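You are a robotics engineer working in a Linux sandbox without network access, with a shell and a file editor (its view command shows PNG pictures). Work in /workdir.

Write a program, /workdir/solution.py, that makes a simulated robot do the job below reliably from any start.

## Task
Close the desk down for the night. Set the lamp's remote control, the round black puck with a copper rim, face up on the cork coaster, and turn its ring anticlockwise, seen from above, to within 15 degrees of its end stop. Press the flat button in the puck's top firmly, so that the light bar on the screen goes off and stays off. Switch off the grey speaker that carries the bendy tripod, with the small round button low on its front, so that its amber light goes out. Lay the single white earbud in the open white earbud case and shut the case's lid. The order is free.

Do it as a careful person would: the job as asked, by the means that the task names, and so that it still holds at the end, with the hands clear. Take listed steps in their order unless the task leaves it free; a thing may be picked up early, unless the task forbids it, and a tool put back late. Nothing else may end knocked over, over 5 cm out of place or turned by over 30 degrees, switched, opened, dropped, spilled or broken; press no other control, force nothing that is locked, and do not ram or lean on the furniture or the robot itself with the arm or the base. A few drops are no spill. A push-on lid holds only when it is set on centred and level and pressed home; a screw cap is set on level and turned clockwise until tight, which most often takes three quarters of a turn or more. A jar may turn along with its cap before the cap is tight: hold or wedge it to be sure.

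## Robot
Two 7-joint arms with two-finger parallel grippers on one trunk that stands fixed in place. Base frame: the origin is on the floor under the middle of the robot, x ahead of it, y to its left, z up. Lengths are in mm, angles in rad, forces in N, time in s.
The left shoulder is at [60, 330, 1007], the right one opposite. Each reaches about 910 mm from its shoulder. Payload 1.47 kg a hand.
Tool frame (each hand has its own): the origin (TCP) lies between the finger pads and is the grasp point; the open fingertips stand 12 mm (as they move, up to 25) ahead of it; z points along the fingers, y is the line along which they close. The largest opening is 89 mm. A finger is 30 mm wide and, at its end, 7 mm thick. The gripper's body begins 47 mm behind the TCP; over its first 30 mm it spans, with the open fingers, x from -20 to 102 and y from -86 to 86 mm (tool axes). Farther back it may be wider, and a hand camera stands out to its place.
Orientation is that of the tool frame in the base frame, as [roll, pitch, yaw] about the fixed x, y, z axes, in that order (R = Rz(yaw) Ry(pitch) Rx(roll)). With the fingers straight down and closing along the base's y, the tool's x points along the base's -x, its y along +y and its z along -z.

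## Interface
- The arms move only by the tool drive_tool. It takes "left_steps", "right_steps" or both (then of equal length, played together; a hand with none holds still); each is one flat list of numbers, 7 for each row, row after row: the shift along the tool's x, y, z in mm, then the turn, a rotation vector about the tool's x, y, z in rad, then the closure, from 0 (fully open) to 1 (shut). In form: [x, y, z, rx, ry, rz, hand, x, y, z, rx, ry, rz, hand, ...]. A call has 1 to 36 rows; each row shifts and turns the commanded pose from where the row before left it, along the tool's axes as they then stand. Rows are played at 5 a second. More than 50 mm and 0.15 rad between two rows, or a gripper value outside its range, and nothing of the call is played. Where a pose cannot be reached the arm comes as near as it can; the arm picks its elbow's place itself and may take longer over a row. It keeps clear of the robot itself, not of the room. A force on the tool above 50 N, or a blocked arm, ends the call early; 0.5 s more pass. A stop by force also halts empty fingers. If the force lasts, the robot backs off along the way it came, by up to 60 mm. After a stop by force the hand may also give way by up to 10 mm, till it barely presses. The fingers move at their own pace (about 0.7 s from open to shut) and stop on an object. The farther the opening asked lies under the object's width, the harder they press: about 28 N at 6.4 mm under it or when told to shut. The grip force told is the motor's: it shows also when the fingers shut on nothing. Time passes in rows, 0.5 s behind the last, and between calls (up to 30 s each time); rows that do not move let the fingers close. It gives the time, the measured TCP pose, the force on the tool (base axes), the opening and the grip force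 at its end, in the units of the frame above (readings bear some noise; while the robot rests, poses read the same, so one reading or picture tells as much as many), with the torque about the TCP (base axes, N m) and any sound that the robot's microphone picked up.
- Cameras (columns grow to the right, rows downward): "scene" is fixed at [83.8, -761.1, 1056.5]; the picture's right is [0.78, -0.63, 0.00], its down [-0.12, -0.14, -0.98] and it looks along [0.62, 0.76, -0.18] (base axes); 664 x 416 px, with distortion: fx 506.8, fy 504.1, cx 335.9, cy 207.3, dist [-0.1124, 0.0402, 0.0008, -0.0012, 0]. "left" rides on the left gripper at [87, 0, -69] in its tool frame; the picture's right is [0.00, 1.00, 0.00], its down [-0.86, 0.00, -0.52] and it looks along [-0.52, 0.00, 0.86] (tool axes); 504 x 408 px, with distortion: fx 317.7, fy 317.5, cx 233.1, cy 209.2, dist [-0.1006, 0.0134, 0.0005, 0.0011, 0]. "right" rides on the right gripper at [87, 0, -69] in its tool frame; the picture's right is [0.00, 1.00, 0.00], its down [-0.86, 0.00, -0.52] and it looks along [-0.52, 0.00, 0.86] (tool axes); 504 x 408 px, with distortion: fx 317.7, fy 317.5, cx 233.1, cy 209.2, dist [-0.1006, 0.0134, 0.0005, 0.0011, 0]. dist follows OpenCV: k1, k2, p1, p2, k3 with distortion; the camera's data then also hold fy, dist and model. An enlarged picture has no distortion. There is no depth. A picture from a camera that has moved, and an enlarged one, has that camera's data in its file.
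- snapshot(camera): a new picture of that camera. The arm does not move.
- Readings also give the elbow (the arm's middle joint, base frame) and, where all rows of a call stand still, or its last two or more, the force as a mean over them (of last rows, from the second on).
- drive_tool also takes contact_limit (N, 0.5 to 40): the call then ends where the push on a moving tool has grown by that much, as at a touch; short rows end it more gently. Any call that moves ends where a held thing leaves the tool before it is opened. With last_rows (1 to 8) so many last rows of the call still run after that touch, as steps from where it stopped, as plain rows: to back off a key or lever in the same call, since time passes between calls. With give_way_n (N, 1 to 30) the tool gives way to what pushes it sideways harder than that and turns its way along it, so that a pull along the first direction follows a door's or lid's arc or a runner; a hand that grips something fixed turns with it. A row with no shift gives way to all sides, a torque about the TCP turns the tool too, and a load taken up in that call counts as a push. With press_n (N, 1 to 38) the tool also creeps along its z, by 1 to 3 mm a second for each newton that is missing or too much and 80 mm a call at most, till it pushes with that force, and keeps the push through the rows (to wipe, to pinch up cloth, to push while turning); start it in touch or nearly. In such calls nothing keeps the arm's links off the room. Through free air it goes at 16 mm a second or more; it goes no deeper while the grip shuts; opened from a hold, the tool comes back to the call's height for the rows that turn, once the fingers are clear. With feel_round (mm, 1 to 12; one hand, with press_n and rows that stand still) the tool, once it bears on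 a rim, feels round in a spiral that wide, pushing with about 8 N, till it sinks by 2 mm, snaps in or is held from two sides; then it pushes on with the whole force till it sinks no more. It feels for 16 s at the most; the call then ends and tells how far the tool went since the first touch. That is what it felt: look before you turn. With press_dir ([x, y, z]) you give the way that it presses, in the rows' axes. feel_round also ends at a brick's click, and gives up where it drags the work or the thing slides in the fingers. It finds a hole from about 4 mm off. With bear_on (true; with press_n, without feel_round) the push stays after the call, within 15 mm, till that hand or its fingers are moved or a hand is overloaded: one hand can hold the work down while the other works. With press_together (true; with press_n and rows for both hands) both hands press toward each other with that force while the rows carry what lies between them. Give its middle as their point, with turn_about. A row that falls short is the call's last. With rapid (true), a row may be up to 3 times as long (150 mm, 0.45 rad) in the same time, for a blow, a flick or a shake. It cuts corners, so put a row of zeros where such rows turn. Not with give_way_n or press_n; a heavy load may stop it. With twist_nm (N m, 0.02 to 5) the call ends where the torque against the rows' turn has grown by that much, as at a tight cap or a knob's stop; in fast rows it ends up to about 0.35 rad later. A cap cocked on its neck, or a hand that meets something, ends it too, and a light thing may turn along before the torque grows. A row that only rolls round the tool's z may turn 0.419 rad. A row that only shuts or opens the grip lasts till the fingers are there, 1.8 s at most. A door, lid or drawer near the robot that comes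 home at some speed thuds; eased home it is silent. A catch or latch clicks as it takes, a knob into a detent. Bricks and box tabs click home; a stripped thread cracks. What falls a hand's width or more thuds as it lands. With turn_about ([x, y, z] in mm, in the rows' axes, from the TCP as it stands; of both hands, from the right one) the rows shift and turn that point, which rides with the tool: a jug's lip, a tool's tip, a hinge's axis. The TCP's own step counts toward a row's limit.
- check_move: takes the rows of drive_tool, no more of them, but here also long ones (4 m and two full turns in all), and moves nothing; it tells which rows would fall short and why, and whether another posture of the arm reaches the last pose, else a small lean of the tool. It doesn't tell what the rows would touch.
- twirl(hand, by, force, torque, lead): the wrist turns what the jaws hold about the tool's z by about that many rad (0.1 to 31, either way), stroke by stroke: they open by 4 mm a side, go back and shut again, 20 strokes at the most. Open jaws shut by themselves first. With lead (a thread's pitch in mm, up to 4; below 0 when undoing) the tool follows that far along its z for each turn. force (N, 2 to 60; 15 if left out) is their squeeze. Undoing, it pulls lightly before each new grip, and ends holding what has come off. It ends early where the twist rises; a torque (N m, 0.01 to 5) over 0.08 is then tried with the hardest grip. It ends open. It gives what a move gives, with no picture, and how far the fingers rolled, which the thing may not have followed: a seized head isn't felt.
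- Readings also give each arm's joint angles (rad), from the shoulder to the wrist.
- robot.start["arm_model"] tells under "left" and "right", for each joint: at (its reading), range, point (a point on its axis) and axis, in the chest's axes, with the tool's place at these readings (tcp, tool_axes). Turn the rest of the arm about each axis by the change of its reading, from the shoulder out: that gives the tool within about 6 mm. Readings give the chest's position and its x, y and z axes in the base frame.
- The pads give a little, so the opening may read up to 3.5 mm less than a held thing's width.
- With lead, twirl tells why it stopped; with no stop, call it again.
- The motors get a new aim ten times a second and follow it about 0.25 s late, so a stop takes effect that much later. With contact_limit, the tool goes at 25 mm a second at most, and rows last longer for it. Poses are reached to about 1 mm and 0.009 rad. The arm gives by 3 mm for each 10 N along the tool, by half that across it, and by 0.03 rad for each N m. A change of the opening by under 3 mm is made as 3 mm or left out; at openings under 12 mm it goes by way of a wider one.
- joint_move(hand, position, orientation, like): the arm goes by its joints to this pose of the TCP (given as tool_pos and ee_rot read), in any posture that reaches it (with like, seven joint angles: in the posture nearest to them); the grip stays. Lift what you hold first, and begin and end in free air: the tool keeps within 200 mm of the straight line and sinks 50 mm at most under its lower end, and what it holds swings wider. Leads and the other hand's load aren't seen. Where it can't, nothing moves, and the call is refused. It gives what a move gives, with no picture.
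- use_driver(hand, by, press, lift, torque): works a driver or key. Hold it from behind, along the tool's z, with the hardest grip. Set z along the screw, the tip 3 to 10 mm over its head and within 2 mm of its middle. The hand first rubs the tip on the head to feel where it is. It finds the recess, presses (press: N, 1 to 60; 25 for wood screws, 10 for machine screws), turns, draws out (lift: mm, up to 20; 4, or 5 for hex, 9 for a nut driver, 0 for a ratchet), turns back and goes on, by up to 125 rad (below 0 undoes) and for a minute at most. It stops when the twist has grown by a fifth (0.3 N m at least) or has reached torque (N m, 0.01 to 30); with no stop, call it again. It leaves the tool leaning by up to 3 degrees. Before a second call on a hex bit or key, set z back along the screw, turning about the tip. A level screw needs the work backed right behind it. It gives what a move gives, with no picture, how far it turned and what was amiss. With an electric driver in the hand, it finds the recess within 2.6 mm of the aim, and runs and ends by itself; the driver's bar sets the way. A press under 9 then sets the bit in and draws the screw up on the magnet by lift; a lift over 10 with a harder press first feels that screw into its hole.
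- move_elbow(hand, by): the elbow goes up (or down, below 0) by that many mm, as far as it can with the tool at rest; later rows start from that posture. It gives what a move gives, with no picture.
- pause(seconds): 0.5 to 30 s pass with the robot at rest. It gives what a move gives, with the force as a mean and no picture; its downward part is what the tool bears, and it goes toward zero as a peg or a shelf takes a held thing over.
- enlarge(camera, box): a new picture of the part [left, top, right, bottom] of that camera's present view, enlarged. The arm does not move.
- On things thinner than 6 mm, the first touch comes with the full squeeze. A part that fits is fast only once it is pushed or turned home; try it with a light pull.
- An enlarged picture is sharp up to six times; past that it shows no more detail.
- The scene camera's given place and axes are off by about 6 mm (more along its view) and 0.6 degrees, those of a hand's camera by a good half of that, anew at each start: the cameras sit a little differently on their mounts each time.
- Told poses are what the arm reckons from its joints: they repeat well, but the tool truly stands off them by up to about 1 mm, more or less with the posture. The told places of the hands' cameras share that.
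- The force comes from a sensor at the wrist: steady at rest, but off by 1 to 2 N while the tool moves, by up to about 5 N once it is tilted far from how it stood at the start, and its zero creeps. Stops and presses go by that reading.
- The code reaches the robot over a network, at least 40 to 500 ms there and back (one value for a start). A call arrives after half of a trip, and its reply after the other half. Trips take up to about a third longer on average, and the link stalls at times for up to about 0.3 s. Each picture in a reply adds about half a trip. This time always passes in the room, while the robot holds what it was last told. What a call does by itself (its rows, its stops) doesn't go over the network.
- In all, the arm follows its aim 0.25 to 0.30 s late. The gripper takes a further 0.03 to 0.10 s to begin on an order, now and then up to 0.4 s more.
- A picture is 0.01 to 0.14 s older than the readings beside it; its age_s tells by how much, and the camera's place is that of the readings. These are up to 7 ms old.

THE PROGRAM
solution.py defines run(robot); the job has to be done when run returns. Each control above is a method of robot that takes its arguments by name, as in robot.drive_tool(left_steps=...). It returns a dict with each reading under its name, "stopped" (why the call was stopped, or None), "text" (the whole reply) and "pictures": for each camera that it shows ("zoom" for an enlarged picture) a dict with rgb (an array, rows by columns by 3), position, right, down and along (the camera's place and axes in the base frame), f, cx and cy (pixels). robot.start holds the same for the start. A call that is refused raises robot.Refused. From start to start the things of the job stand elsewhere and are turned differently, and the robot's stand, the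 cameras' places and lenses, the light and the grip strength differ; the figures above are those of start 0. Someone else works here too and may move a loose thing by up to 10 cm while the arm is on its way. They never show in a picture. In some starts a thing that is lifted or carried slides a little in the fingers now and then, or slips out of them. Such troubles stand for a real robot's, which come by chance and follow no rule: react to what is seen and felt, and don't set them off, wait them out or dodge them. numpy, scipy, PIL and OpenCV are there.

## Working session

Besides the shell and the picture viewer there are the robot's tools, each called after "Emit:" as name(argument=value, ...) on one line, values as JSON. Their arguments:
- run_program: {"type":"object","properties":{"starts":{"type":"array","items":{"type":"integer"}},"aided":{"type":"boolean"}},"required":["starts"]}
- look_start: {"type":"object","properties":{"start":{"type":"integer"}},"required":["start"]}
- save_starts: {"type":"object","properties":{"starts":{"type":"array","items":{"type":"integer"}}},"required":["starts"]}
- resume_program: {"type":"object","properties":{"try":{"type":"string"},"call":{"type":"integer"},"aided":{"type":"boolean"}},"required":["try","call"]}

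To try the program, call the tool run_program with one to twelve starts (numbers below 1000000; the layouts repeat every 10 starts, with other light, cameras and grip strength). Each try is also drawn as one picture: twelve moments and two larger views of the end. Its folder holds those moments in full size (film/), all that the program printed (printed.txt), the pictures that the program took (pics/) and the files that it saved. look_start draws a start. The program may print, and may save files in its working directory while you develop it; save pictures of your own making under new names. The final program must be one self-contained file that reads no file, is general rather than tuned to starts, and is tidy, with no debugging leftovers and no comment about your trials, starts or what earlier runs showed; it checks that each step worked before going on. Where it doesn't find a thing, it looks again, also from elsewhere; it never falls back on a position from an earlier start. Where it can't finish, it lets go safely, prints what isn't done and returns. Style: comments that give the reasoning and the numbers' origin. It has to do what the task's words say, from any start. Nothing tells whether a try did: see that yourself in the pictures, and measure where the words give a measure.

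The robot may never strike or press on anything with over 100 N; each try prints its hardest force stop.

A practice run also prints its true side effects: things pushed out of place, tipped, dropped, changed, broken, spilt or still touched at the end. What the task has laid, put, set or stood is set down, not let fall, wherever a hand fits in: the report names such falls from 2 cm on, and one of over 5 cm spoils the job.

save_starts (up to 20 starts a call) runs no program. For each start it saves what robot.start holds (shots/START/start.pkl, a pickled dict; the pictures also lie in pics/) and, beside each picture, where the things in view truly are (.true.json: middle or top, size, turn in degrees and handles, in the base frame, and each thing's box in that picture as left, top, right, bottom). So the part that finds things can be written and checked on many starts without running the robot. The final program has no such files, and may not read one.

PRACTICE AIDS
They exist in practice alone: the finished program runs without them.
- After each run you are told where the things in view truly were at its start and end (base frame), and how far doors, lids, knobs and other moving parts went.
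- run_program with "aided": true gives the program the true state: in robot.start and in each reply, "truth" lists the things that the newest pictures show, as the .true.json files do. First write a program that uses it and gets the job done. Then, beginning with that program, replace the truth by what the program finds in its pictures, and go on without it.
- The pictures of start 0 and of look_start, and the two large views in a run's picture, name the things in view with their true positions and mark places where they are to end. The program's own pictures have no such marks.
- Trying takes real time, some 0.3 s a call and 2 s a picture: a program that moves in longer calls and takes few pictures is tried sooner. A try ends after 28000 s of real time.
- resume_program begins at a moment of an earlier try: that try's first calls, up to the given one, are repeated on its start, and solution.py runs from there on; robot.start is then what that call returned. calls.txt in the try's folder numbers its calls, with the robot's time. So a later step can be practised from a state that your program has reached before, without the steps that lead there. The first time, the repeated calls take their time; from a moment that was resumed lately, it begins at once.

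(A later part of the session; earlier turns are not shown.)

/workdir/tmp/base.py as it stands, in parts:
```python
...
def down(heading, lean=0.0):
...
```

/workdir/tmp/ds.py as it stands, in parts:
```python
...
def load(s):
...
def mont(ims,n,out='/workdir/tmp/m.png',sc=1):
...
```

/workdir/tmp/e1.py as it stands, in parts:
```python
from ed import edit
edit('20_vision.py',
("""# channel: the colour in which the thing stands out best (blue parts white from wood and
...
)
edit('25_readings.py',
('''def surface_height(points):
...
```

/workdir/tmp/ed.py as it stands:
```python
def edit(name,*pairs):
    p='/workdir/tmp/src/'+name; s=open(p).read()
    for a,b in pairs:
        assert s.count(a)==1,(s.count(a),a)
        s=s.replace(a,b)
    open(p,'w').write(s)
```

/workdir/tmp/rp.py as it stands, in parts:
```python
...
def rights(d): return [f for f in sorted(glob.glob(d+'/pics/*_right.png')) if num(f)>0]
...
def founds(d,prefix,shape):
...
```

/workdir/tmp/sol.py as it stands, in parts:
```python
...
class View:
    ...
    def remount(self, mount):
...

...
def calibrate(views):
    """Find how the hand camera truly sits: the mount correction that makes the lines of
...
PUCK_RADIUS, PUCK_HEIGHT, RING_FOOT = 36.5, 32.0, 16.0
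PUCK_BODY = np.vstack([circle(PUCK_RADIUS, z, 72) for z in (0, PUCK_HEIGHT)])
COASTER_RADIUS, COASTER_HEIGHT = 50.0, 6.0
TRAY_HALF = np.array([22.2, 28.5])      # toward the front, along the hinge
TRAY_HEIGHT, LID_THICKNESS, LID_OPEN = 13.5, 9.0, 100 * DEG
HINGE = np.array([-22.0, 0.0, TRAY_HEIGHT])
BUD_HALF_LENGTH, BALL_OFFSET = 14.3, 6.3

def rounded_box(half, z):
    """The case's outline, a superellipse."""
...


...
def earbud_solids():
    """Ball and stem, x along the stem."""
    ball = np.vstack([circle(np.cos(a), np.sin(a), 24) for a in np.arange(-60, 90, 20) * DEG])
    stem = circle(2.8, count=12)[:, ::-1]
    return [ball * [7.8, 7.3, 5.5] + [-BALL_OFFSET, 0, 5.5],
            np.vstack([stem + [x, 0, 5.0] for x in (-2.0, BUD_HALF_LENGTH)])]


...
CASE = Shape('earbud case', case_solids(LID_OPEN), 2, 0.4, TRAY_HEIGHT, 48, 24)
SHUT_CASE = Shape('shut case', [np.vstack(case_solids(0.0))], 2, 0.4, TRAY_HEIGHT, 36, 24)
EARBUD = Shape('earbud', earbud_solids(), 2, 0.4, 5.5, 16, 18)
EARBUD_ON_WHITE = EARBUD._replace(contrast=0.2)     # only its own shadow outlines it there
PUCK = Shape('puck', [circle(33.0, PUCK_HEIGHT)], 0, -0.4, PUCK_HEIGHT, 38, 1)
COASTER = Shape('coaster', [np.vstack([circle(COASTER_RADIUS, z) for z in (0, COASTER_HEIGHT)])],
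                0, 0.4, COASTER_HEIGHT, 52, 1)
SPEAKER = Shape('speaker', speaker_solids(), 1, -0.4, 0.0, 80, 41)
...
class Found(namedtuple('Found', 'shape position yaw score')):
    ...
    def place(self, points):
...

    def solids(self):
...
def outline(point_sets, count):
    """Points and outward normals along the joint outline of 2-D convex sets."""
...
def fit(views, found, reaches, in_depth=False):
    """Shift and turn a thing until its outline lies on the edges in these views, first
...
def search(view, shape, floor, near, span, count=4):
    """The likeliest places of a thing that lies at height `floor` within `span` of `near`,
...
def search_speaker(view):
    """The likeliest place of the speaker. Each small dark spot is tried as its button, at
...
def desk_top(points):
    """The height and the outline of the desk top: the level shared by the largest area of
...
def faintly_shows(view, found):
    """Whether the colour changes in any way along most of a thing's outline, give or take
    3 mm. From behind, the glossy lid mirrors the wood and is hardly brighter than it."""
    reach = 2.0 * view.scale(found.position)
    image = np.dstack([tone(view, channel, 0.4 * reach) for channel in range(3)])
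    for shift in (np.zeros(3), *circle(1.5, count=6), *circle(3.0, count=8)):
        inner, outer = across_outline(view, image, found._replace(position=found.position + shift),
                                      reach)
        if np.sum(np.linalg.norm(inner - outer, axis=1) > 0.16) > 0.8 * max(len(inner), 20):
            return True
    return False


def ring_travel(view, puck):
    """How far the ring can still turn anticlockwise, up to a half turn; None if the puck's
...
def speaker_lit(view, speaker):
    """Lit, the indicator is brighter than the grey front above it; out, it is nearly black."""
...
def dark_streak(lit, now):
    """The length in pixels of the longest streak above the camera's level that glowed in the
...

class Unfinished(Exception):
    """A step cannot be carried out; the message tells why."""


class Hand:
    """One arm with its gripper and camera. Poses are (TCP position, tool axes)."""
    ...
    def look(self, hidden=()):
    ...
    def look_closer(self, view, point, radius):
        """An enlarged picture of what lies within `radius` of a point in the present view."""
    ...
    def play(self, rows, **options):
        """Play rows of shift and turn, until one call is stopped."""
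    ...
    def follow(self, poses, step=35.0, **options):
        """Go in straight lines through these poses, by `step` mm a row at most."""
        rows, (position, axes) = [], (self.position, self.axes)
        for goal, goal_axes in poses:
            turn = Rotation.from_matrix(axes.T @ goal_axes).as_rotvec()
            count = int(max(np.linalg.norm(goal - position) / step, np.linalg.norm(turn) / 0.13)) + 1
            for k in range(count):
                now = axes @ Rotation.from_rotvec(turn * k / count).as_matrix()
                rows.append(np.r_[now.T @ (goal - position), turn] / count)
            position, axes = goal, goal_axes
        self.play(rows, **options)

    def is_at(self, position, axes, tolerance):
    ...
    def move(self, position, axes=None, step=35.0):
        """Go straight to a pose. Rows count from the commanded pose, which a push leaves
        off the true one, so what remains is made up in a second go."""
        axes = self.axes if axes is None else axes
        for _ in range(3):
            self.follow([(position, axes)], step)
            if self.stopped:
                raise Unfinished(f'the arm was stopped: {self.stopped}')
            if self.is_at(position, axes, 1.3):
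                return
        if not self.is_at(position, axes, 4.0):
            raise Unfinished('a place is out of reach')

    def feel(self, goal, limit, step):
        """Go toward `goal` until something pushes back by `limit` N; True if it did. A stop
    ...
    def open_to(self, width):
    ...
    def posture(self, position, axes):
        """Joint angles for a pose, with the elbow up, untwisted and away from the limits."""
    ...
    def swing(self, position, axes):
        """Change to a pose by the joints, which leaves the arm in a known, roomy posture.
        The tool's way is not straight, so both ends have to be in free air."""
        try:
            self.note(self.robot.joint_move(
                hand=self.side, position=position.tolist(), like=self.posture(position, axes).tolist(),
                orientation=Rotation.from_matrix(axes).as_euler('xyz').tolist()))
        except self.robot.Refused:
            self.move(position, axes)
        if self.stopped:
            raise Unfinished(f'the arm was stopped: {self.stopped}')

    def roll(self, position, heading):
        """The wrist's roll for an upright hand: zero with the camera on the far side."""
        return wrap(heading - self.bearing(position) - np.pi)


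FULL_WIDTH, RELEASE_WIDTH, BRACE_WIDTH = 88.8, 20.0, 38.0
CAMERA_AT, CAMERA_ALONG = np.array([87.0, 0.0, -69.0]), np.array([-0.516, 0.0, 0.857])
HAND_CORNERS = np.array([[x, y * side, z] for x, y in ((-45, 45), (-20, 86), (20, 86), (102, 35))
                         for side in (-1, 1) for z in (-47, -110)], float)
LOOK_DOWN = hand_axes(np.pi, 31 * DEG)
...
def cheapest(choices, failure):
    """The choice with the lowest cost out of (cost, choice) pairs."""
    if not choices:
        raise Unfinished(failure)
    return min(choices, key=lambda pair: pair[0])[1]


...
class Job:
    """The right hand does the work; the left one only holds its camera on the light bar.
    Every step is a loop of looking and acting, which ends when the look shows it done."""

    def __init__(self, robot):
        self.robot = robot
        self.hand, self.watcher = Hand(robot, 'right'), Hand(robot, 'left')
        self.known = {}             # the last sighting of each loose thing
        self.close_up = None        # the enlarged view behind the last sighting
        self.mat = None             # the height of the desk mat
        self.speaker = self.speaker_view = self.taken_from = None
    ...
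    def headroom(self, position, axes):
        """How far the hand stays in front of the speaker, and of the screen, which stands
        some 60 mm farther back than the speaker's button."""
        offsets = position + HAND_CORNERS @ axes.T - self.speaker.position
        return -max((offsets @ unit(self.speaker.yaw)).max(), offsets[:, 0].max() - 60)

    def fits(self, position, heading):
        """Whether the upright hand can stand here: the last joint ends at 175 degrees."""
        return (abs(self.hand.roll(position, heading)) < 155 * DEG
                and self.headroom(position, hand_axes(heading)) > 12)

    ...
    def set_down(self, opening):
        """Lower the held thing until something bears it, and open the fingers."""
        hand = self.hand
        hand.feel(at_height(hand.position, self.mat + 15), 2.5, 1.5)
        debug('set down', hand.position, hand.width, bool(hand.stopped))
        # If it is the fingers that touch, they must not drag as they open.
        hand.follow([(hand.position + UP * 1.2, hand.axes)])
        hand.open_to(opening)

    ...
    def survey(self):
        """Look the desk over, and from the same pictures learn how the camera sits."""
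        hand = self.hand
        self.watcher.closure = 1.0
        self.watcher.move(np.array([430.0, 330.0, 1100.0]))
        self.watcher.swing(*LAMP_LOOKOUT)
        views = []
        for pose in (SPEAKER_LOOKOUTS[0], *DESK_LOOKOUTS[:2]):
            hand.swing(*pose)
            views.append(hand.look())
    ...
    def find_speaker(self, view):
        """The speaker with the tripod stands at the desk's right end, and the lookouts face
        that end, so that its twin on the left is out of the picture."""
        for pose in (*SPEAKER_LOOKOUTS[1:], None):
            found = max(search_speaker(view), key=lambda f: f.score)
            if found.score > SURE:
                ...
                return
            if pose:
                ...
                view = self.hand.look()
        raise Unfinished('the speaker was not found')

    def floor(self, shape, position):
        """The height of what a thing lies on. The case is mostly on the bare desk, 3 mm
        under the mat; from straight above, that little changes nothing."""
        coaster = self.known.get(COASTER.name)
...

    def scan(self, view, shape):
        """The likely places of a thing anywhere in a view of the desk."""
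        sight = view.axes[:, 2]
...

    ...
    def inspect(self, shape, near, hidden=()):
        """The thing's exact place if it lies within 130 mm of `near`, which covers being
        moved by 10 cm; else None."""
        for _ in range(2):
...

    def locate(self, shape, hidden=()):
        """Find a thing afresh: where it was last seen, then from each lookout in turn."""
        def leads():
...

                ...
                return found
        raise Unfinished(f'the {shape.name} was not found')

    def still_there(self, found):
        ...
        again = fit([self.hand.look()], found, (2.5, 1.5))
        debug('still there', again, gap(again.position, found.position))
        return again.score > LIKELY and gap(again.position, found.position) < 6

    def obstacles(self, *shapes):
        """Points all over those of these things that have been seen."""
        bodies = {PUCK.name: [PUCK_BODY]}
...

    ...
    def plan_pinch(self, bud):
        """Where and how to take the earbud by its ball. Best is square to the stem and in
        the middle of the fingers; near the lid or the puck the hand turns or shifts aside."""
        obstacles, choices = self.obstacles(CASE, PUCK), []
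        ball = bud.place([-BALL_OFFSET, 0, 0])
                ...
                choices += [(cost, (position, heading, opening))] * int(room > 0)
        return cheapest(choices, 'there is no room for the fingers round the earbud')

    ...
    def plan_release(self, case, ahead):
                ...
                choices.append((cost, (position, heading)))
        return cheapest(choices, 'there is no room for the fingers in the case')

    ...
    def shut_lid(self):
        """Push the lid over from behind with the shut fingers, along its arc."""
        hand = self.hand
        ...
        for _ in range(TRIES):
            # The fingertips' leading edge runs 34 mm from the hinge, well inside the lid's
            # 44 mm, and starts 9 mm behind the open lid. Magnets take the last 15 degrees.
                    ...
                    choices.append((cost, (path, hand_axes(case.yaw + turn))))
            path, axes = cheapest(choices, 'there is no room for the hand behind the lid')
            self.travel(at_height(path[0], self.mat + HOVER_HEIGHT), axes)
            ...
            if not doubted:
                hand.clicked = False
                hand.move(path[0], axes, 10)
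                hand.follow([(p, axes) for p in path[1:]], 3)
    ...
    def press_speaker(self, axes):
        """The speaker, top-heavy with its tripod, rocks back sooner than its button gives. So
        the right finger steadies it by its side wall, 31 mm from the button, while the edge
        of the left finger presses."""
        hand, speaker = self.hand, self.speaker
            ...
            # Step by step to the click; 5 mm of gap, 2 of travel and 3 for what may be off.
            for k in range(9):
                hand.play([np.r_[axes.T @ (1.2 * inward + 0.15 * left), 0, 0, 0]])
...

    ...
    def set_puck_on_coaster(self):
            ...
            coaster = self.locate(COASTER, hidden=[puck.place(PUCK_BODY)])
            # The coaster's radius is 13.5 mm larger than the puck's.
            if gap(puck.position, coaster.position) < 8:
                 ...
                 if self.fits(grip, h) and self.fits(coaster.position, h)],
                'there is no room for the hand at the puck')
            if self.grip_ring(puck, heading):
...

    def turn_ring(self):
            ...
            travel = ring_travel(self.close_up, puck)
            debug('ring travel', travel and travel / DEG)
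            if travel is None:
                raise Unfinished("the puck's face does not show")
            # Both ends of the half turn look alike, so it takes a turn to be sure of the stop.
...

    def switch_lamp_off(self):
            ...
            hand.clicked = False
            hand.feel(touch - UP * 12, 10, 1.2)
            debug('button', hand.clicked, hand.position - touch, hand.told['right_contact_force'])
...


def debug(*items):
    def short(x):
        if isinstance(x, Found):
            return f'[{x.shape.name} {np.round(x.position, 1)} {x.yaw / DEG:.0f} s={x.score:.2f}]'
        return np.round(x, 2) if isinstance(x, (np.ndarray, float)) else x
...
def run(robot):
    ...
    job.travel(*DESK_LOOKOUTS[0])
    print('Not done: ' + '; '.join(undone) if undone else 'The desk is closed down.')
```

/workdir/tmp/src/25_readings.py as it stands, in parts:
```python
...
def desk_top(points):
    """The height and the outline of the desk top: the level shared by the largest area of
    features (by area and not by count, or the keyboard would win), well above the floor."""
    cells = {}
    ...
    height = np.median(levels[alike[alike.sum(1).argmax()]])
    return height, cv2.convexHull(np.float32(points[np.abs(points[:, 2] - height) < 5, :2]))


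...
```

```bash
cd /workdir/tmp/src; cat > 00_head.py <<'E'
"""Close the desk down: earbud into its case and the lid shut, speaker off, the lamp's remote
onto the coaster, its ring to the stop, and the light bar off.

Things are found by laying the outlines of simple solids on the edges in the hand camera's
pictures. The last millimetres of every move are made by feel. Each step first looks whether
it is done and acts only if it is not, so the same code checks the result and tries again.
Lengths are in mm, angles in rad, and places in the robot's base frame.
"""
import itertools
from collections import namedtuple

import cv2
import numpy as np
from scipy.optimize import least_squares, minimize
from scipy.spatial.transform import Rotation

DEG = np.pi / 180
UP = np.array([0.0, 0.0, 1.0])
E
cat > 10_camera.py.new <<'E'


# ---------------------------------------------------------------- geometry

def unit(angle):
    """Level unit vector at this bearing."""
    return np.array([np.cos(angle), np.sin(angle), 0.0])


def about_z(angle):
    return Rotation.from_rotvec(UP * angle).as_matrix()


def wrap(angle):
    return (angle + np.pi) % (2 * np.pi) - np.pi


def at_height(point, z):
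    return np.array([point[0], point[1], z], float)


def gap(a, b):
    """Level distance between two points."""
    return float(np.hypot(a[0] - b[0], a[1] - b[1]))


def circle(radius, z=0.0, count=36):
    t = np.linspace(0, 2 * np.pi, count, endpoint=False)
    return np.c_[radius * np.cos(t), radius * np.sin(t), np.full(count, z)]


# ---------------------------------------------------------------- the gripper's shape
# In the tool frame, from the robot's description and from pictures of the gripper.

FULL_WIDTH = 88.8                       # the opening reads this at closure 0
CAMERA_AT, CAMERA_ALONG = np.array([87.0, 0.0, -69.0]), np.array([-0.516, 0.0, 0.857])
BODY_CORNERS = np.array([[x, y * side, z] for x, y in ((-45, 45), (-20, 86), (20, 86), (102, 35))
                         for side in (-1, 1) for z in (-47, -110)], float)
# A row is the distance behind the fingertip, and the half breadth and the thickness there.
FINGER_PROFILE = np.array([[0, 15, 7], [30, 15, 11], [46, 19, 18], [61, 19, 33], [72, 19, 40]])


def hand_axes(heading, tilt=0.0, toward=0.0):
    """Tool axes with the fingers down and the camera looking along `heading`; the
    fingers are then swung up by `tilt` toward the bearing `toward`."""
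    swing = Rotation.from_rotvec(unit(toward - np.pi / 2) * tilt).as_matrix()
    return swing @ about_z(heading) @ np.diag([-1.0, 1.0, -1.0])


def tip_reach(width):
    """How far the fingertips stand ahead of the TCP. They swing on 54.7 mm links,
    from the stated 12 mm when open to nearly 25 mm."""
    return np.sqrt(54.7 ** 2 - (width / 2 - 9.4) ** 2) - 30.0


def finger_solids(width):
    """The fingers, each as two convex pieces."""
    return [np.array([[x * breadth, side * (width / 2 + y * thickness), tip_reach(width) - back]
                      for back, breadth, thickness in piece for x in (-1, 1) for y in (0, 1)])
            for side in (-1, 1) for piece in (FINGER_PROFILE[:3], FINGER_PROFILE[2:])]


def finger_room(points, position, heading, width):
    """The level distance from these points to the upright hand's fingers, taken as one
    block that widens upward. It holds for the way down as well."""
    local = (points - position) @ about_z(heading)
    above = local[:, 2] + tip_reach(width)
    breadth, thickness = (np.interp(above, FINGER_PROFILE[:, 0], FINGER_PROFILE[:, k])
                          for k in (1, 2))
    along, across = np.abs(local[:, 0]) - breadth, np.abs(local[:, 1]) - width / 2 - thickness
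    distance = np.where((along > 0) & (across > 0), np.hypot(along, across),
                        np.maximum(along, across))
    return distance[above > -3].min(initial=50.0)


E
sed -n '/^# -* pictures/,$p' 10_camera.py >> 10_camera.py.new; mv 10_camera.py.new 10_camera.py
cat > 35_const.py <<'E'


# ---------------------------------------------------------------- the job

# Heights of the TCP over the mat. The open lid stands 57 mm tall and the fingertips 25 mm
# under the TCP; a move by the joints may also sink by 50 mm.
HOVER_HEIGHT, TRAVEL_HEIGHT = 90.0, 130.0
# Scores of an outline. In a close-up a thing scores about 0.9 and clutter under 0.5; from
# afar the two lie closer, so there a match is only a lead for a closer look.
LIKELY, SURE = 0.55, 0.72
# Openings: 3 mm clear on either side of the earbud's ball; across the speaker's corner.
RELEASE_WIDTH, BRACE_WIDTH = 20.0, 38.0
# A step takes one or two turns of acting and one of checking; the rest is for mishaps.
TURNS = 9

# The camera looks 31 degrees off the fingers, so at this tilt it looks straight down.
LOOK_DOWN = hand_axes(np.pi, 31 * DEG)
# Poses to look from, in the free air at shoulder height before the robot.
LAMP_LOOKOUT = (np.array([520.0, 330.0, 960.0]), hand_axes(270 * DEG, 85 * DEG))
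SPEAKER_LOOKOUTS = [(np.array([x, y, 1030.0]), hand_axes(np.pi, tilt * DEG))
                    for x, y, tilt in ((520, -300, 72), (480, -400, 80), (480, -200, 80))]
DESK_LOOKOUTS = [(np.array([x, y, 1020.0]), hand_axes(np.pi, 38 * DEG))
                 for x, y in ((500, -330), (500, -60), (580, -200), (540, 60))]
E
cat > 40_job.py <<'E'


def cheapest(choices, failure):
    """The choice with the lowest cost out of (cost, choice) pairs."""
    if not choices:
        raise Hitch(failure)
    return min(choices, key=lambda pair: pair[0])[1]


class Job:
    """The right hand does the work; the left one only holds its camera on the light bar.
    A step returns True if its look shows it done. Otherwise it acts once, or raises Hitch."""

    def __init__(self, robot):
        self.robot = robot
        self.hand, self.watcher = Hand(robot, 'right'), Hand(robot, 'left')
        self.mat = self.desk = None     # the height of the desk mat; the desk top's outline
        self.speaker = None
        self.speaker_views = []         # earlier views that still show it where it stands
        self.known = {}                 # the last sighting of each loose thing
        self.close_up = None            # the enlarged view behind the last sighting
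        self.doubted = set()            # things that seemed to have moved at their last check
        self.load, self.trail = None, []        # what the fingers took, and its way since
        self.lid_down = self.ring_turned = False
        self.lit_bar = None             # the watcher's view before the last press

    def see_through(self, step):
        """Repeat a step until it finds itself done. Gives None, or why it is not done."""
        for _ in range(TURNS):
            reason = 'it did not hold'
            for action in (step, self.get_clear):
                try:
                    if action():
                        return None
                except (Hitch, self.robot.Refused) as hitch:
                    reason = str(hitch)
                    debug('HITCH', reason)
        return reason

    # -- getting about

    def headroom(self, position, axes):
        """How far the hand stays in front of the speaker, and of the screen, which stands
        some 60 mm farther back than the speaker's button."""
        offsets = position + BODY_CORNERS @ axes.T - self.speaker.position
        return -max((offsets @ unit(self.speaker.yaw)).max(), offsets[:, 0].max() - 60)

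    def fits(self, position, heading):
        """Whether the upright hand can stand here: the last joint ends at 175 degrees."""
        return (abs(self.hand.roll(position, heading)) < 155 * DEG
                and self.headroom(position, hand_axes(heading)) > 12)

    def free_air(self, position):
        """The nearest place where the hand can turn over without meeting anything: its
        body sweeps some 130 mm round the TCP."""
        return np.array([min(position[0], self.speaker.position[0] - 150), position[1],
                         max(position[2], self.mat + TRAVEL_HEIGHT)])

    def travel(self, position, axes):
        """Take the empty hand to a pose at hover height or above."""
        hand = self.hand
        if hand.is_at(position, axes, 2.0):
            return
        if Rotation.from_matrix(hand.axes.T @ axes).magnitude() > 0.1:
            leave = self.free_air(hand.position)
            if not hand.is_at(leave, hand.axes, 10.0):
                hand.follow([(at_height(hand.position, leave[2]), hand.axes), (leave, hand.axes)])
            hand.swing(self.free_air(position), axes)
        hand.move(position, axes)

    def hover(self, position, axes, opening, over):
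        """Stand above a pose and take a last look at the thing that it is for, as someone
        may have moved it."""
        self.travel(at_height(position, self.mat + HOVER_HEIGHT), axes)
        self.hand.open_to(opening)
        again = fit([self.hand.look()], over, (2.5, 1.5))
        debug('still there', again, gap(again.position, over.position))
        self.confirm(over, again.score > LIKELY and gap(again.position, over.position) < 6)

    def confirm(self, found, seen):
        """Start afresh if a thing is not seen where it was. It may just be hidden from this
        side, so such a doubt counts only once in a row."""
        name = found.shape.name
        if not seen and name not in self.doubted:
            self.doubted.add(name)
            raise Hitch(f'the {name} has moved')
        self.doubted.discard(name)

    def lower(self, position):
        """Go down through what should be free air. The force reads up to 2 N off in motion."""
        if self.hand.feel(position, 4, 4):
            raise Hitch('something is in the way of the fingers')

    def take(self, found, narrowest, widest):
        """Shut the fingers on a thing, and check by their opening that they have it."""
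        hand, opening = self.hand, self.hand.width
        hand.open_to(0)
        debug('take', found.shape.name, hand.width, hand.position)
        if not narrowest < hand.width < widest:
            hand.open_to(opening)
            raise Hitch(f'the fingers missed the {found.shape.name}')
        self.load, self.trail = found, [(hand.position, hand.axes)]

    def carry(self, poses):
        hand, self.trail = self.hand, poses
        hand.follow(poses, 15)
        debug('carried', hand.width, hand.stopped, hand.position)
        if hand.stopped or not hand.holding:
            raise Hitch(f'the {self.load.shape.name} slipped or met something on the way')
        hand.move(*poses[-1])

    def set_down(self, opening):
        """Lower the held thing until something bears it, and open the fingers."""
        hand = self.hand
        hand.feel(at_height(hand.position, self.mat + 15), 2.5, 1.5)
        debug('set down', hand.position, hand.width, hand.stopped)
        # If it is the fingers that touch, they must not drag as they open.
        hand.follow([(hand.position + UP * 1.2, hand.axes)])
        hand.open_to(opening)

    def get_clear(self):
        """End a turn: a thing that is still held goes back the way it came; the hand rises."""
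        hand = self.hand
        if self.load:
            hand.play([np.zeros(6)] * 2)        # if it has slipped out, the fingers shut meanwhile
            if hand.holding:
                reached = np.argmin([gap(position, hand.position) + np.abs(axes - hand.axes).sum()
                                     for position, axes in self.trail])
                hand.follow(self.trail[reached::-1], 15)
                self.set_down(hand.width + 10)
            self.known[self.load.shape.name] = self.load._replace(
                position=at_height(hand.position, self.load.position[2]))
            self.load = None
        if self.mat and hand.position[2] < self.mat + HOVER_HEIGHT:
            hand.follow([(at_height(hand.position, self.mat + HOVER_HEIGHT), hand.axes)], 15)

    def stand_back(self):
        self.travel(*DESK_LOOKOUTS[0])
        return True

    # -- finding things

    def survey(self):
        """Look the desk over, and from the same pictures learn how the camera sits."""
        hand = self.hand
        # The left hand first gets out from over the desk's middle, with its fingers shut.
        self.watcher.closure = 1.0
        self.watcher.move(LAMP_LOOKOUT[0] + [-90, 0, 140])
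        self.watcher.swing(*LAMP_LOOKOUT)
        views = []
        for pose in (SPEAKER_LOOKOUTS[0], *DESK_LOOKOUTS[:2]):
            hand.swing(*pose)
            views.append(hand.look())
        self.recalibrate(views)
        self.find_speaker(views[0])
        # Views from both sides and from close above tell the mount's shift from its turn.
        # They face the desk between the shoulders' middle and the right arm, before the speaker.
        middle = np.array([self.speaker.position[0] - 160, -140, self.mat])
        for heading in (100 * DEG, 260 * DEG):
            axes = hand_axes(heading, 12 * DEG)
            self.travel(middle - axes @ (CAMERA_AT + 290 * CAMERA_ALONG), axes)
            views.append(hand.look())
        views += [self.look_down(middle + [-20, side, 0]) for side in (110, -20, -130)]
        self.recalibrate(views)
        self.speaker = fit(self.speaker_views, self.speaker, (3.0, 1.5), in_depth=True)
        for shape in (CASE, EARBUD, COASTER, PUCK):
            leads = [found for view in views[1:3] for found in self.scan(view, shape)]
            if leads:
                self.known[shape.name] = max(leads, key=lambda found: found.score)
        # The features lie on mat and desk alike; the puck's sharp rim tells the mat's own height.
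        if PUCK.name in self.known:
            puck = fit(views[1:], self.known[PUCK.name], (2.0, 1.0), in_depth=True)
            if puck.score > SURE and abs(puck.position[2] - self.mat) < 6:
                self.mat = puck.position[2]
        debug('survey', self.mat, *self.known.values())
        return True

    def recalibrate(self, views):
        self.hand.mount, points = calibrate(views)
        self.mat, self.desk = desk_top(points)
        for view in views:
            view.remount(self.hand.mount)

    def find_speaker(self, view):
        """The speaker with the tripod stands at the desk's right end, and the lookouts face
        that end, so that its twin on the left is out of the picture."""
        for pose in (*SPEAKER_LOOKOUTS[1:], None):
            found = max(search_speaker(view), key=lambda f: f.score)
            if found.score > SURE:
                self.speaker, self.speaker_views = found, [view]
                return
            if pose:
                self.hand.swing(*pose)
                view = self.hand.look()
        raise Hitch('the speaker was not found')

    def floor(self, shape, position):
        """The height of what a thing lies on. The case is mostly on the bare desk, 3 mm
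        under the mat; from straight above, that little changes nothing."""
        coaster = self.known.get(COASTER.name)
        if shape is not COASTER and coaster and gap(position, coaster.position) < COASTER_RADIUS:
            return self.mat + COASTER_HEIGHT
        return self.mat - 3 * (shape is CASE or shape is SHUT_CASE)

    def scan(self, view, shape):
        """The likely places of a thing anywhere in a view of the desk."""
        sight = view.axes[:, 2]
        middle = view.position + sight * (self.mat - view.position[2]) / sight[2]
        return [found for found in search(view, shape, self.mat, middle, 260)
                if found.score > LIKELY]

    def look_down(self, point, hidden=()):
        """A view from straight above a point, or as near to that as there is room. From
        235 mm it takes in 150 mm to every side, and the fingers stay above hover height."""
        position = at_height(point, self.mat + 235) - LOOK_DOWN @ CAMERA_AT
        position[0] -= max(0, 30 - self.headroom(position, LOOK_DOWN))
        self.travel(position, LOOK_DOWN)
        self.hand.open_to(FULL_WIDTH)
        return self.hand.look(hidden)

    def inspect(self, shape, near, hidden=()):
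        """The thing's exact place if it lies within 130 mm of `near`, which covers being
        moved by 10 cm; else None. It is measured from nearly straight above."""
        for _ in range(2):
            view = self.look_down(near, hidden)
            found = max(search(view, shape, self.floor(shape, near), near, 130),
                        key=lambda f: f.score, default=None)
            if not found or found.score < LIKELY:
                return None
            near, offset = found.position, gap(found.position, near)
            if offset < 40:
                break
        self.close_up = self.hand.look_closer(view, near + UP * shape.level, shape.radius + 16)
        found = found._replace(position=at_height(near, self.floor(shape, near)))
        found = fit([self.close_up], found, (2.0, 0.8))
        debug('inspect', found)
        if found.score < SURE:
            return None
        self.known[shape.name] = found
        return found

    def locate(self, shape, hidden=()):
        """Find a thing afresh: where it was last seen, then from each lookout in turn."""
        def leads():
            if shape.name in self.known:
                yield self.known[shape.name]
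            for pose in DESK_LOOKOUTS:
                self.travel(*pose)
                self.hand.open_to(FULL_WIDTH)
                yield from self.scan(self.hand.look(hidden), shape)[:2]

        for lead in leads():
            found = self.inspect(shape, lead.position, hidden)
            if found:
                return found
        raise Hitch(f'the {shape.name} was not found')

    def obstacles(self, *shapes):
        """Points all over those of these things that have been seen."""
        return np.vstack([np.zeros((0, 3))] + [
            self.known[shape.name].place(solid) for shape in shapes if shape.name in self.known
            for solid in ([PUCK_BODY] if shape is PUCK else shape.solids)])

    # -- the earbud

    def put_earbud_away(self):
        # From above a shut case looks much like a bare tray, so the touch has to agree.
        if self.lid_down and self.inspect(SHUT_CASE, self.known[CASE.name].position):
            del self.known[CASE.name]
            return True
        case = self.locate(CASE)
        if self.earbud_in_tray(case):
            self.shut_lid(case)
        else:
            self.lay_earbud(case)
        return False

    def earbud_in_tray(self, case):
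        """Whether the close-up of the case shows the earbud within the tray's walls. Its
        ball stands 3 mm higher there, on the tray's floor."""
        for bud in search(self.close_up, EARBUD_ON_WHITE, case.position[2] + 3, case.position, 18):
            bud = fit([self.close_up], bud, (0.8,))
            local = (np.vstack(bud.solids()) - case.position) @ about_z(case.yaw)
            debug('in tray', bud, np.abs(local[:, :2]).max(0)) if bud.score > 0.5 else None
            if bud.score > LIKELY and np.all(np.abs(local[:, :2]) < TRAY_HALF - 1):
                return True
        return False

    def lay_earbud(self, case):
        hand = self.hand
        bud = self.locate(EARBUD)
        grip, heading, opening = self.plan_pinch(bud)
        release, release_heading = self.plan_release(case, (bud.position - grip) @ unit(heading))
        route = self.plan_route(grip, heading, release, release_heading)
        debug('route', len(route), [np.round(p[:2]).tolist() for p, _ in route[::max(1, len(route) // 4)]], route[-1][0], heading / DEG, release_heading / DEG)
        self.hover(grip, hand_axes(heading), opening, bud)
        # The fingertips feel for the surface and rise a little, so as not to scrape it.
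        self.lower(grip + UP * 10)
        hand.feel(grip - UP * 8, 2.5, 1.5)
        hand.follow([(hand.position + UP * 1.5, hand.axes)])
        self.take(bud, 4, 20)                   # the stem is 5.6 mm thick and the ball 14 to 16
        self.carry(route)
        self.confirm(case, faintly_shows(hand.look(), case))
        self.set_down(RELEASE_WIDTH)

    def plan_pinch(self, bud):
        """Where and how to take the earbud by its ball. Best is square to the stem and in
        the middle of the fingers; near the lid or the puck the hand turns or shifts aside.
        Costs here and below are in mm of room given up."""
        obstacles, choices = self.obstacles(CASE, PUCK), []
        ball = bud.place([-BALL_OFFSET, 0, 0])
        for turn, end, shift, opening in itertools.product(
                (0, -15, 15, -30, 30), (0, 180), (4, 8, 0, -4, -8), (30, 24)):
            if opening < 30 and abs(turn) > 15:
                continue                        # a finger would come down on the stem
            position = ball + shift * unit(bud.yaw + turn * DEG) + UP * tip_reach(opening)
            heading = bud.yaw + (turn + end) * DEG
            room = finger_room(obstacles, position, heading, opening)
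            if room > 0 and self.fits(position, heading):
                cost = (-min(room, 6) + abs(turn) / 25 + abs(shift - 4) / 6 + (opening < 30)
                        + abs(self.hand.roll(position, heading)) / 10)
                choices.append((cost, (position, heading, opening)))
        return cheapest(choices, 'there is no room for the fingers round the earbud')

    def plan_release(self, case, ahead):
        """The hand's pose in the tray, for an earbud whose middle is `ahead` mm along the
        heading. The fingers have to clear the lid, and should pass inside the rim."""
        lid = case.solids()[1]
        rim = case.place(rounded_box(TRAY_HALF - 2.5, TRAY_HEIGHT))
        choices = []
        for turn, slack in itertools.product(range(0, 360, 10), (0, -1.5, 1.5, -3, 3)):
            heading = case.yaw + turn * DEG
            position = (case.position + (slack - ahead) * unit(heading)
                        + UP * (4 + tip_reach(RELEASE_WIDTH)))
            room = finger_room(lid, position, heading, RELEASE_WIDTH)
            if room > 2 and self.fits(position, heading):
                snug = np.clip(finger_room(rim, position, heading, RELEASE_WIDTH), -3, 2)
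                cost = (-min(room, 6) - snug + abs(slack) / 3
                        + abs(self.hand.roll(position, heading)) / 5)
                choices.append((cost, (position, heading)))
        return cheapest(choices, 'there is no room for the fingers in the case')

    def plan_route(self, start, heading, goal, goal_heading):
        """Poses for carrying the earbud low and over the desk, so that a slip is only a short
        fall: the shortest way round case and puck by two corners, with the wrist turned
        between them. If there is none, the way leads over them."""
        hand, obstacles = self.hand, self.obstacles(CASE, PUCK)
        # 22 mm up, the earbud passes over the cable, the keyboard and the tray's rim.
        start, goal = (at_height(p, self.mat + 22 + tip_reach(BALL_WIDTH)) for p in (start, goal))
        first, last = hand.roll(start, heading), hand.roll(goal, goal_heading)

        def leg(a, b, roll_a, roll_b):
            count = int(max(np.linalg.norm(b - a) / 8, abs(roll_b - roll_a) / (7 * DEG))) + 2
            for position, roll in zip(np.linspace(a, b, count), np.linspace(roll_a, roll_b, count)):
                yield position, hand.bearing(position) + np.pi + roll

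        def room(position, heading):
            """Up to what is enough: 6 mm round the fingers and 30 mm to the desk's edge."""
            inland = cv2.pointPolygonTest(self.desk, tuple(position[:2]), True)
            return np.minimum([finger_room(obstacles, position, heading, BALL_WIDTH), inland,
                               self.headroom(position, hand_axes(heading))], [6, 30, 14])

        def corners(end, heading, roll):
            """Places from which a straight leg reaches this end, nowhere tighter than it."""
            needed = room(end, heading) - 1
            around = [end] + [end + p for r in (25, 50, 75, 100) for p in circle(r, count=16)]
            return [corner for corner in around
                    if all(np.all(room(*pose) > needed) for pose in leg(end, corner, roll, roll))]

        needed = np.minimum(room(start, heading), room(goal, goal_heading)) - 1
        ways = itertools.product(corners(start, heading, first), corners(goal, goal_heading, last))
        for a, b in sorted(ways, key=lambda w: gap(start, w[0]) + gap(*w) + gap(w[1], goal)):
            if all(np.all(room(*pose) > needed) for pose in leg(a, b, first, last)):
                break
        else:
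            a, b = (at_height(p, self.mat + HOVER_HEIGHT) for p in (start, goal))
        return [(position, hand_axes(heading)) for position, heading in (
            *leg(start, a, first, first), *leg(a, b, first, last), *leg(b, goal, last, last))]

    def shut_lid(self, case):
        """Push the lid over from behind with the shut fingers, along its arc."""
        hand = self.hand
        # The fingertips' leading edge runs 34 mm from the hinge, well inside the lid's
        # 44 mm, and starts 9 mm behind the open lid. Magnets take the last 15 degrees.
        arc = [[-25, 0, 34]] + [34 * np.array([np.cos(a), 0, np.sin(a)])
                                for a in np.linspace(90, 30, 7) * DEG]
        edge = case.place(HINGE + arc) + UP * tip_reach(0)
        choices = []
        for turn in np.arange(0, 360, 15) * DEG:
            # The shut fingertips make a block of 30 by 14 mm; best is a flat side ahead.
            path = edge - (15 * abs(np.cos(turn)) + 7 * abs(np.sin(turn))) * unit(case.yaw)
            if all(self.fits(p, case.yaw + turn) for p in path[[0, -1]]):
                cost = abs(np.sin(2 * turn)) + abs(hand.roll(path[0], case.yaw + turn)) / 10
                choices.append((cost, (path, hand_axes(case.yaw + turn))))
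        path, axes = cheapest(choices, 'there is no room for the hand behind the lid')
        self.hover(path[0], axes, FULL_WIDTH, case)
        hand.open_to(0)
        self.lower(path[0])
        hand.clicked = False
        hand.follow([(p, axes) for p in path[1:]], 3)
        touched = hand.feel(path[-1] - UP * 14, 3, 1.5)
        top = hand.position[2] - tip_reach(0) - case.position[2]
        debug('lid', hand.clicked, touched, top)
        self.lid_down = hand.clicked or (touched and top < TRAY_HEIGHT + LID_THICKNESS + 2)

    # -- the speaker

    def switch_speaker_off(self):
        hand = self.hand
        # Nearly level, and turned 30 degrees to the left of the speaker's depth.
        bearing = self.speaker.yaw + 30 * DEG
        axes = hand_axes(bearing + np.pi, 80 * DEG, bearing)
        self.travel(self.speaker.position - 140 * axes[:, 2], axes)
        hand.open_to(BRACE_WIDTH)
        view = hand.look_closer(hand.look(), self.speaker.place([5, 50, 10]), 85)
        speaker = fit([view, *self.speaker_views], self.speaker, (4.0, 2.0, 1.0), in_depth=True)
        debug('speaker', speaker, speaker_lit(view, speaker))
        if speaker.score < SURE:
            hand.swing(*SPEAKER_LOOKOUTS[0])
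            self.find_speaker(hand.look())
            raise Hitch('the speaker was not where it had been')
        self.speaker, self.speaker_views = speaker, []
        if not speaker_lit(view, speaker):
            return True
        self.press_speaker(axes)
        return False

    def press_speaker(self, axes):
        """The speaker, top-heavy with its tripod, rocks back sooner than its button gives. So
        the right finger steadies it by its side wall, 31 mm from the button, while the edge
        of the left finger presses."""
        hand, speaker = self.hand, self.speaker
        inward, left = unit(speaker.yaw), unit(speaker.yaw + np.pi / 2)
        edge = axes @ [11, np.sign(axes[:, 1] @ left) * BRACE_WIDTH / 2, tip_reach(BRACE_WIDTH)]
        ready = speaker.position - edge - 5 * inward - 8 * left
        hand.move(ready - 35 * inward, axes)

        def steps(count, deeper, leftward):
            hand.play([np.r_[axes.T @ (deeper * inward + leftward * left), 0, 0, 0]] * count)

        try:
            if hand.feel(ready, 2.5, 3) or not hand.feel(ready + 16 * left, 1.5, 1):
                raise Hitch("the fingers missed the speaker's corner")
            debug('braced', (hand.position + edge - speaker.position) @ np.c_[inward, left, UP])
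            hand.clicked = False
            # Step by step to the click: 5 mm of gap, 2 of travel and 4 for what may be off.
            # The slight drift to the left keeps the finger on the wall.
            for k in range(9):
                steps(1, 1.2, 0.15)
                if hand.clicked or hand.stopped:
                    break
            debug('pressed', k, hand.clicked)
            steps(3, -3, 0.3)
        finally:
            steps(6, -6, -2)

    # -- the lamp

    def ring_pose(self, place, heading, lean):
        """The pose in which the fingertips hold the ring alone, 3 mm above the puck's base.
        A leaning hand holds it near the fingertips' lower corner."""
        axes = hand_axes(heading, lean, heading + np.pi)
        tips = np.array([-16 * np.sin(lean), 0, tip_reach(2 * PUCK_RADIUS)])
        return place + UP * (RING_FOOT + 3) - axes @ tips, axes

    def grip_ring(self, puck, heading, lean):
        position, axes = self.ring_pose(puck.position, heading, lean)
        self.hover(position, axes, FULL_WIDTH, puck)
        self.lower(position)
        self.take(puck, 2 * PUCK_RADIUS - 5, 2 * PUCK_RADIUS + 5)

    def set_puck_on_coaster(self):
        hand = self.hand
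        puck = self.locate(PUCK)
        coaster = self.locate(COASTER, hidden=[puck.place(PUCK_BODY)])
        # The coaster's radius is 13.5 mm larger than the puck's, so this is well within it.
        if gap(puck.position, coaster.position) < 8:
            return True
        farther = max(puck.position, coaster.position, key=hand.lean)
        lean, obstacles, choices = hand.lean(farther), self.obstacles(CASE, SHUT_CASE), []
        for heading in hand.bearing(farther) + np.arange(0, 360, 15) * DEG:
            roll = abs(hand.roll(farther, heading))
            grip, _ = self.ring_pose(puck.position, heading, lean)
            if (self.fits(grip, heading) and self.fits(coaster.position, heading)
                    and (roll < OUTWARD or not lean)):
                room = finger_room(obstacles, grip, heading, FULL_WIDTH)
                choices.append((roll - min(room, 8), heading))
        heading = cheapest(choices, 'there is no room for the hand at the puck')
        self.grip_ring(puck, heading, lean)
        # 26 mm up, the puck passes over the coaster, the keyboard and the shut case.
        self.carry([self.ring_pose(at_height(found.position, self.mat + 26), heading, lean)
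                    for found in (puck, coaster)])
        self.set_down(FULL_WIDTH)
        return False

    def turn_ring(self):
        hand = self.hand
        puck = self.locate(PUCK)
        travel = ring_travel(self.close_up, puck)
        debug('ring travel', travel and travel / DEG)
        if travel is None:
            raise Hitch("the puck's face does not show")
        # Both ends of the half turn look alike, so it takes a turn to be sure of the stop.
        # 6 of the 15 degrees allowed leave the rest for the error of the reading.
        if self.ring_turned and travel < 6 * DEG:
            return True
        # The stop cannot be felt: beyond it the light puck just turns along.
        turn, lean = max(travel, 15 * DEG) + 4 * DEG, hand.lean(puck.position)
        if lean:
            turn = min(turn, 2 * OUTWARD)
        self.grip_ring(puck, hand.bearing(puck.position) + np.pi - turn / 2, lean)
        rows, upward = int(turn / (7 * DEG)) + 1, hand.axes.T @ UP
        # The push keeps the base from turning along before the stop.
        hand.play([np.r_[0, 0, 0, upward * turn / rows]] * rows + [np.zeros(6)] * 2,
                  press_n=6, press_dir=(-upward).tolist(),
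                  turn_about=(hand.axes.T @ at_height(puck.position - hand.position, 0)).tolist())
        hand.open_to(FULL_WIDTH)
        self.ring_turned = True
        return False

    def switch_lamp_off(self):
        """The button toggles, and a dimmed bar hardly lights the desk. So a press is judged
        by the bar's own strip: over 100 pixels of it go dark in the watcher's picture."""
        hand = self.hand
        debug('streak', self.lit_bar and dark_streak(self.lit_bar, self.watcher.look()))
        if self.lit_bar and dark_streak(self.lit_bar, self.watcher.look()) > 50:
            return True
        puck = self.locate(PUCK)
        # The shut fingers are as broad as the button, so the tilted hand's edge presses.
        touch = puck.position + UP * (PUCK_HEIGHT + 1) - LOOK_DOWN @ [-15, 0, tip_reach(0)]
        self.hover(touch, LOOK_DOWN, FULL_WIDTH, puck)
        hand.open_to(0)
        self.lit_bar = self.watcher.look()
        self.lower(touch + UP * 6)
        # 10 N is a firm press with a finger.
        hand.clicked = False
        hand.feel(touch - UP * 12, 10, 1.2)
        debug('button', hand.clicked, hand.position - touch)
        self.get_clear()
        # It has to stay off, so the look comes only after a while.
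        self.robot.pause(seconds=5)
        return False


def debug(*items):
    def short(x):
        if isinstance(x, Found):
            return f'[{x.shape.name} {np.round(x.position, 1)} {x.yaw / DEG:.0f} s={x.score:.2f}]'
        return np.round(x, 2) if isinstance(x, (np.ndarray, float)) else x
    print(*map(short, items))


def run(robot):
    job = Job(robot)
    reason = job.see_through(job.survey)
    if reason:
        print(f'Nothing is done: {reason}.')
        return
    # The lamp comes last, so that the rest is done in its light.
    earbud = [('the earbud in its shut case', job.put_earbud_away)]
    others = [('the speaker off', job.switch_speaker_off),
              ('the puck on the coaster', job.set_puck_on_coaster),
              ('the ring at its stop', job.turn_ring),
              ('the light bar off', job.switch_lamp_off)]
    undone = {}
    # A second round checks that what could be undone since still holds.
    for name, step in earbud + others + others + [('the hand clear', job.stand_back)]:
        undone[name] = undone.get(name) or job.see_through(step)
    for name, reason in undone.items():
        if reason:
            print(f'Not done: {name} ({reason}).')
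    if not any(undone.values()):
        print('The desk is closed down.')
E
cd ..; cat > e2.py <<'E'
from ed import edit
edit('30_hand.py',
('''class Unfinished(Exception):
    """A step cannot be carried out; the message tells why."""
''','''# A leaning hand gains its reach only while it leans within this angle of straight outward.
OUTWARD = 31 * DEG


class Hitch(Exception):
    """Something did not go as planned; the message tells what."""
'''),
("""                raise Unfinished(f'the arm was stopped: {self.stopped}')
            if self.is_at""","""                raise Hitch(f'the arm was stopped: {self.stopped}')
            if self.is_at"""),
("raise Unfinished('a place is out of reach')","raise Hitch('a place is out of reach')"),
("raise Unfinished(f'the arm","raise Hitch(f'the arm"),
('''            count = int(max(np.linalg.norm(goal - position) / step, np.linalg.norm(turn) / 0.13)) + 1
''','''            distance, angle = np.linalg.norm(goal - position), np.linalg.norm(turn)
            count = int(max(distance / step, angle / 0.13)) + 1     # a row may turn 0.15 rad
'''),
('''                hand=self.side, position=position.tolist(), like=self.posture(position, axes).tolist(),
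                orientation=Rotation.from_matrix(axes).as_euler('xyz').tolist()))
''','''                hand=self.side, position=position.tolist(),
                orientation=Rotation.from_matrix(axes).as_euler('xyz').tolist(),
                like=self.posture(position, axes).tolist()))
'''),
('''        return wrap(heading - self.bearing(position) - np.pi)
''','''        return wrap(heading - self.bearing(position) - np.pi)

    def lean(self, position):
        """How far the hand has to lean outward to work at a place. By the arm's model it
        reaches 711 mm from the shoulder when upright, and some 210 mm more for each rad."""
        return float(np.clip((gap(position, self.shoulder) - 705) / 210, 0, 0.55))
'''))
edit('20_vision.py',("BUD_HALF_LENGTH, BALL_OFFSET = 14.3, 6.3","BUD_HALF_LENGTH, BALL_OFFSET, BALL_WIDTH = 14.3, 6.3, 14.6"),
("ball * [7.8, 7.3, 5.5]","ball * [7.8, BALL_WIDTH / 2, 5.5]"))
edit('25_readings.py',("> 0.16) > 0.8 * max","> 0.2) > 0.75 * max"))
E
python3 e2.py
cat > build.sh <<'E'
cd /workdir; cat tmp/src/*.py > ${1:-tmp/sol.py}
E
cat > final.py <<'E'
"""build the solution without the debug lines"""
import re,glob
s=''.join(open(f).read() for f in sorted(glob.glob('/workdir/tmp/src/*.py')))
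s=re.sub(r'\ndef debug\(\*items\):.*?\n\n\n','\n',s,flags=re.S)
s=''.join(l for l in s.splitlines(True) if not l.lstrip().startswith('debug('))
s=s.replace('for k in range(9):','for _ in range(9):').replace("        hand.clicked = False\n        hand.feel(touch","        hand.feel(touch")
assert 'debug' not in s
open('/workdir/solution.py','w').write(s)
print(len(s.splitlines()),'lines; long:',[i+1 for i,l in enumerate(s.splitlines()) if len(l)>100])
E
sh build.sh; python3 -c "import sol"; cat > t12.py <<'E'
import pickle,time
from rp import *
from ds import mont
ims=[]
for s in range(30,40):
    d=glob.glob(f'/workdir/runs/01[45]_start{s}')[0]
    class R: start=pickle.load(open(f'/workdir/shots/{s%10}/start.pkl','rb')); Refused=KeyError
    j=Job(R); j.recalibrate([view(f,np.zeros(6)) for f in rights(d)[:8]])
    j.speaker=founds(d,'speaker',SPEAKER)[0]
    for sh in (CASE,EARBUD,PUCK): j.known[sh.name]=founds(d,'inspect',sh)[0]
    bud,case=j.known['earbud'],j.known['earbud case']
    t=time.time()
    grip,h,o=j.plan_pinch(bud); rel,rh=j.plan_release(case,(bud.position-grip)@unit(h)); route=j.plan_route(grip,h,rel,rh)
    print(s,len(route),f'{time.time()-t:.1f}s zmax',round(max(p[2] for p,_ in route)-j.mat),'turn',round(wrap(rh-h)/DEG))
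    im=np.full((270,340,3),255,np.uint8); x0=j.speaker.position[0]-10
    px=lambda p:(int((case.position[1]+290-p[1])),int(x0-30-p[0]))
    cv2.polylines(im,[np.int32([px(p) for p in j.desk[:,0]])],True,(200,150,0))
    for p in j.obstacles(CASE,PUCK,EARBUD): cv2.circle(im,px(p),1,(0,0,0),-1)
    for p,a in route:
        c=[px(p+a@[x,y,0]) for x,y in((-15,-14),(15,-14),(15,14),(-15,14))]; cv2.polylines(im,[np.int32(c)],True,(255,150,150))
    for p,a in route: cv2.circle(im,px(p),1,(255,0,0),-1)
    ims.append(im)
mont(ims,5,sc=0.85)
E
python3 t12.py
```

```text
30 28 0.1s zmax 47 turn 104
31 31 0.1s zmax 47 turn -40
32 27 0.1s zmax 47 turn -21
33 25 0.1s zmax 47 turn -13
34 24 0.1s zmax 47 turn 6
35 22 0.1s zmax 47 turn -98
36 23 0.1s zmax 47 turn -46
37 46 0.1s zmax 90 turn 138
38 23 0.1s zmax 47 turn -58
39 40 0.1s zmax 47 turn -51
```

View /workdir/tmp/m.png

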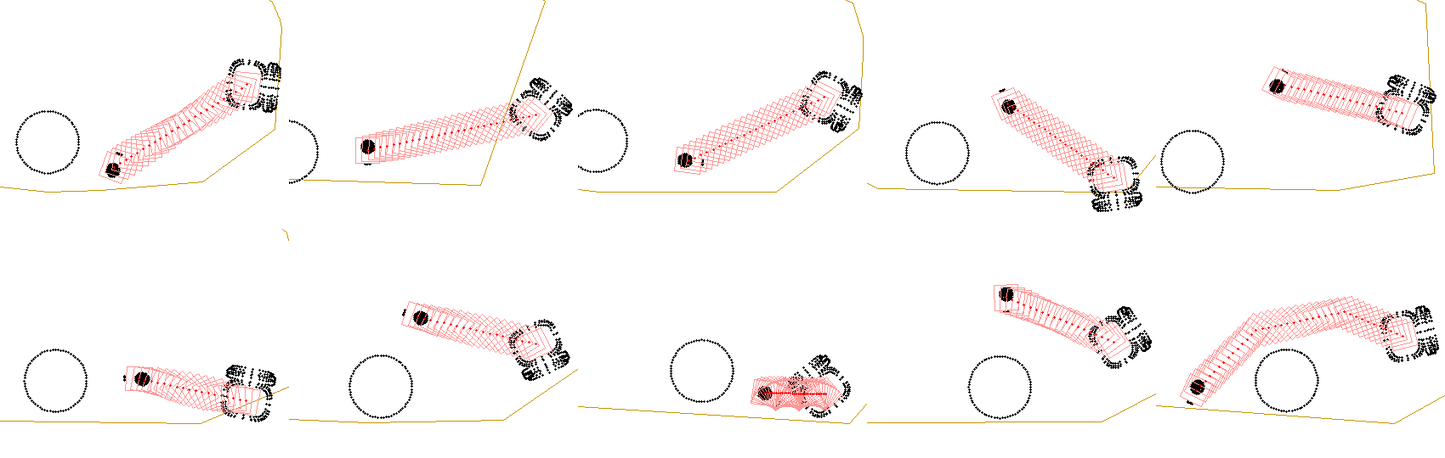

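```bash
cd /workdir/tmp; cat > e3.py <<'E'
from ed import edit
edit('25_readings.py',
('''    """The height and the outline of the desk top: the level shared by the largest area of
    features (by area and not by count, or the keyboard would win), well above the floor."""''',
'''    """The height of the desk top and its near right corner: the level, well above the floor,
    that the largest area of features shares (by count, the keyboard would win)."""'''),
("return height, cv2.convexHull(np.float32(points[np.abs(points[:, 2] - height) < 5, :2]))",
 "return height, points[np.abs(points[:, 2] - height) < 5, :2].min(0)"))
edit('40_job.py',
("self.mat = self.desk = None     # the height of the desk mat; the desk top's outline","self.mat = self.corner = None   # the desk mat's height; the desk's near right corner"),
("self.mat, self.desk = desk_top","self.mat, self.corner = desk_top"),
('''            inland = cv2.pointPolygonTest(self.desk, tuple(position[:2]), True)
            return np.minimum([finger_room(obstacles, position, heading, BALL_WIDTH), inland,
                               self.headroom(position, hand_axes(heading))], [6, 30, 14])
''','''            return np.minimum([finger_room(obstacles, position, heading, BALL_WIDTH),
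                               self.headroom(position, hand_axes(heading)),
                               *(position[:2] - self.corner)], [6, 14, 30, 30])
'''),
('"""Up to what is enough: 6 mm round the fingers and 30 mm to the desk\'s edge."""','"""Round the fingers, round the hand and to the desk\'s edges, up to what is enough."""'))
E
python3 e3.py; sh build.sh; sed -i 's/cv2.polylines(im,\[np.int32(\[px(p) for p in j.desk\[:,0\]\])\],True,(200,150,0))/cv2.polylines(im,[np.int32([px(j.corner+d) for d in ([500,0],[0,0],[0,500])])],False,(200,150,0))/' t12.py; python3 t12.py
```

```text
30 28 0.1s zmax 47 turn 104
31 31 0.1s zmax 47 turn -40
32 27 0.1s zmax 47 turn -21
33 25 0.1s zmax 47 turn -13
34 24 0.1s zmax 47 turn 6
35 22 0.1s zmax 47 turn -98
36 23 0.1s zmax 47 turn -46
37 57 0.1s zmax 47 turn 138
38 23 0.1s zmax 47 turn -58
39 40 0.1s zmax 47 turn -51
```

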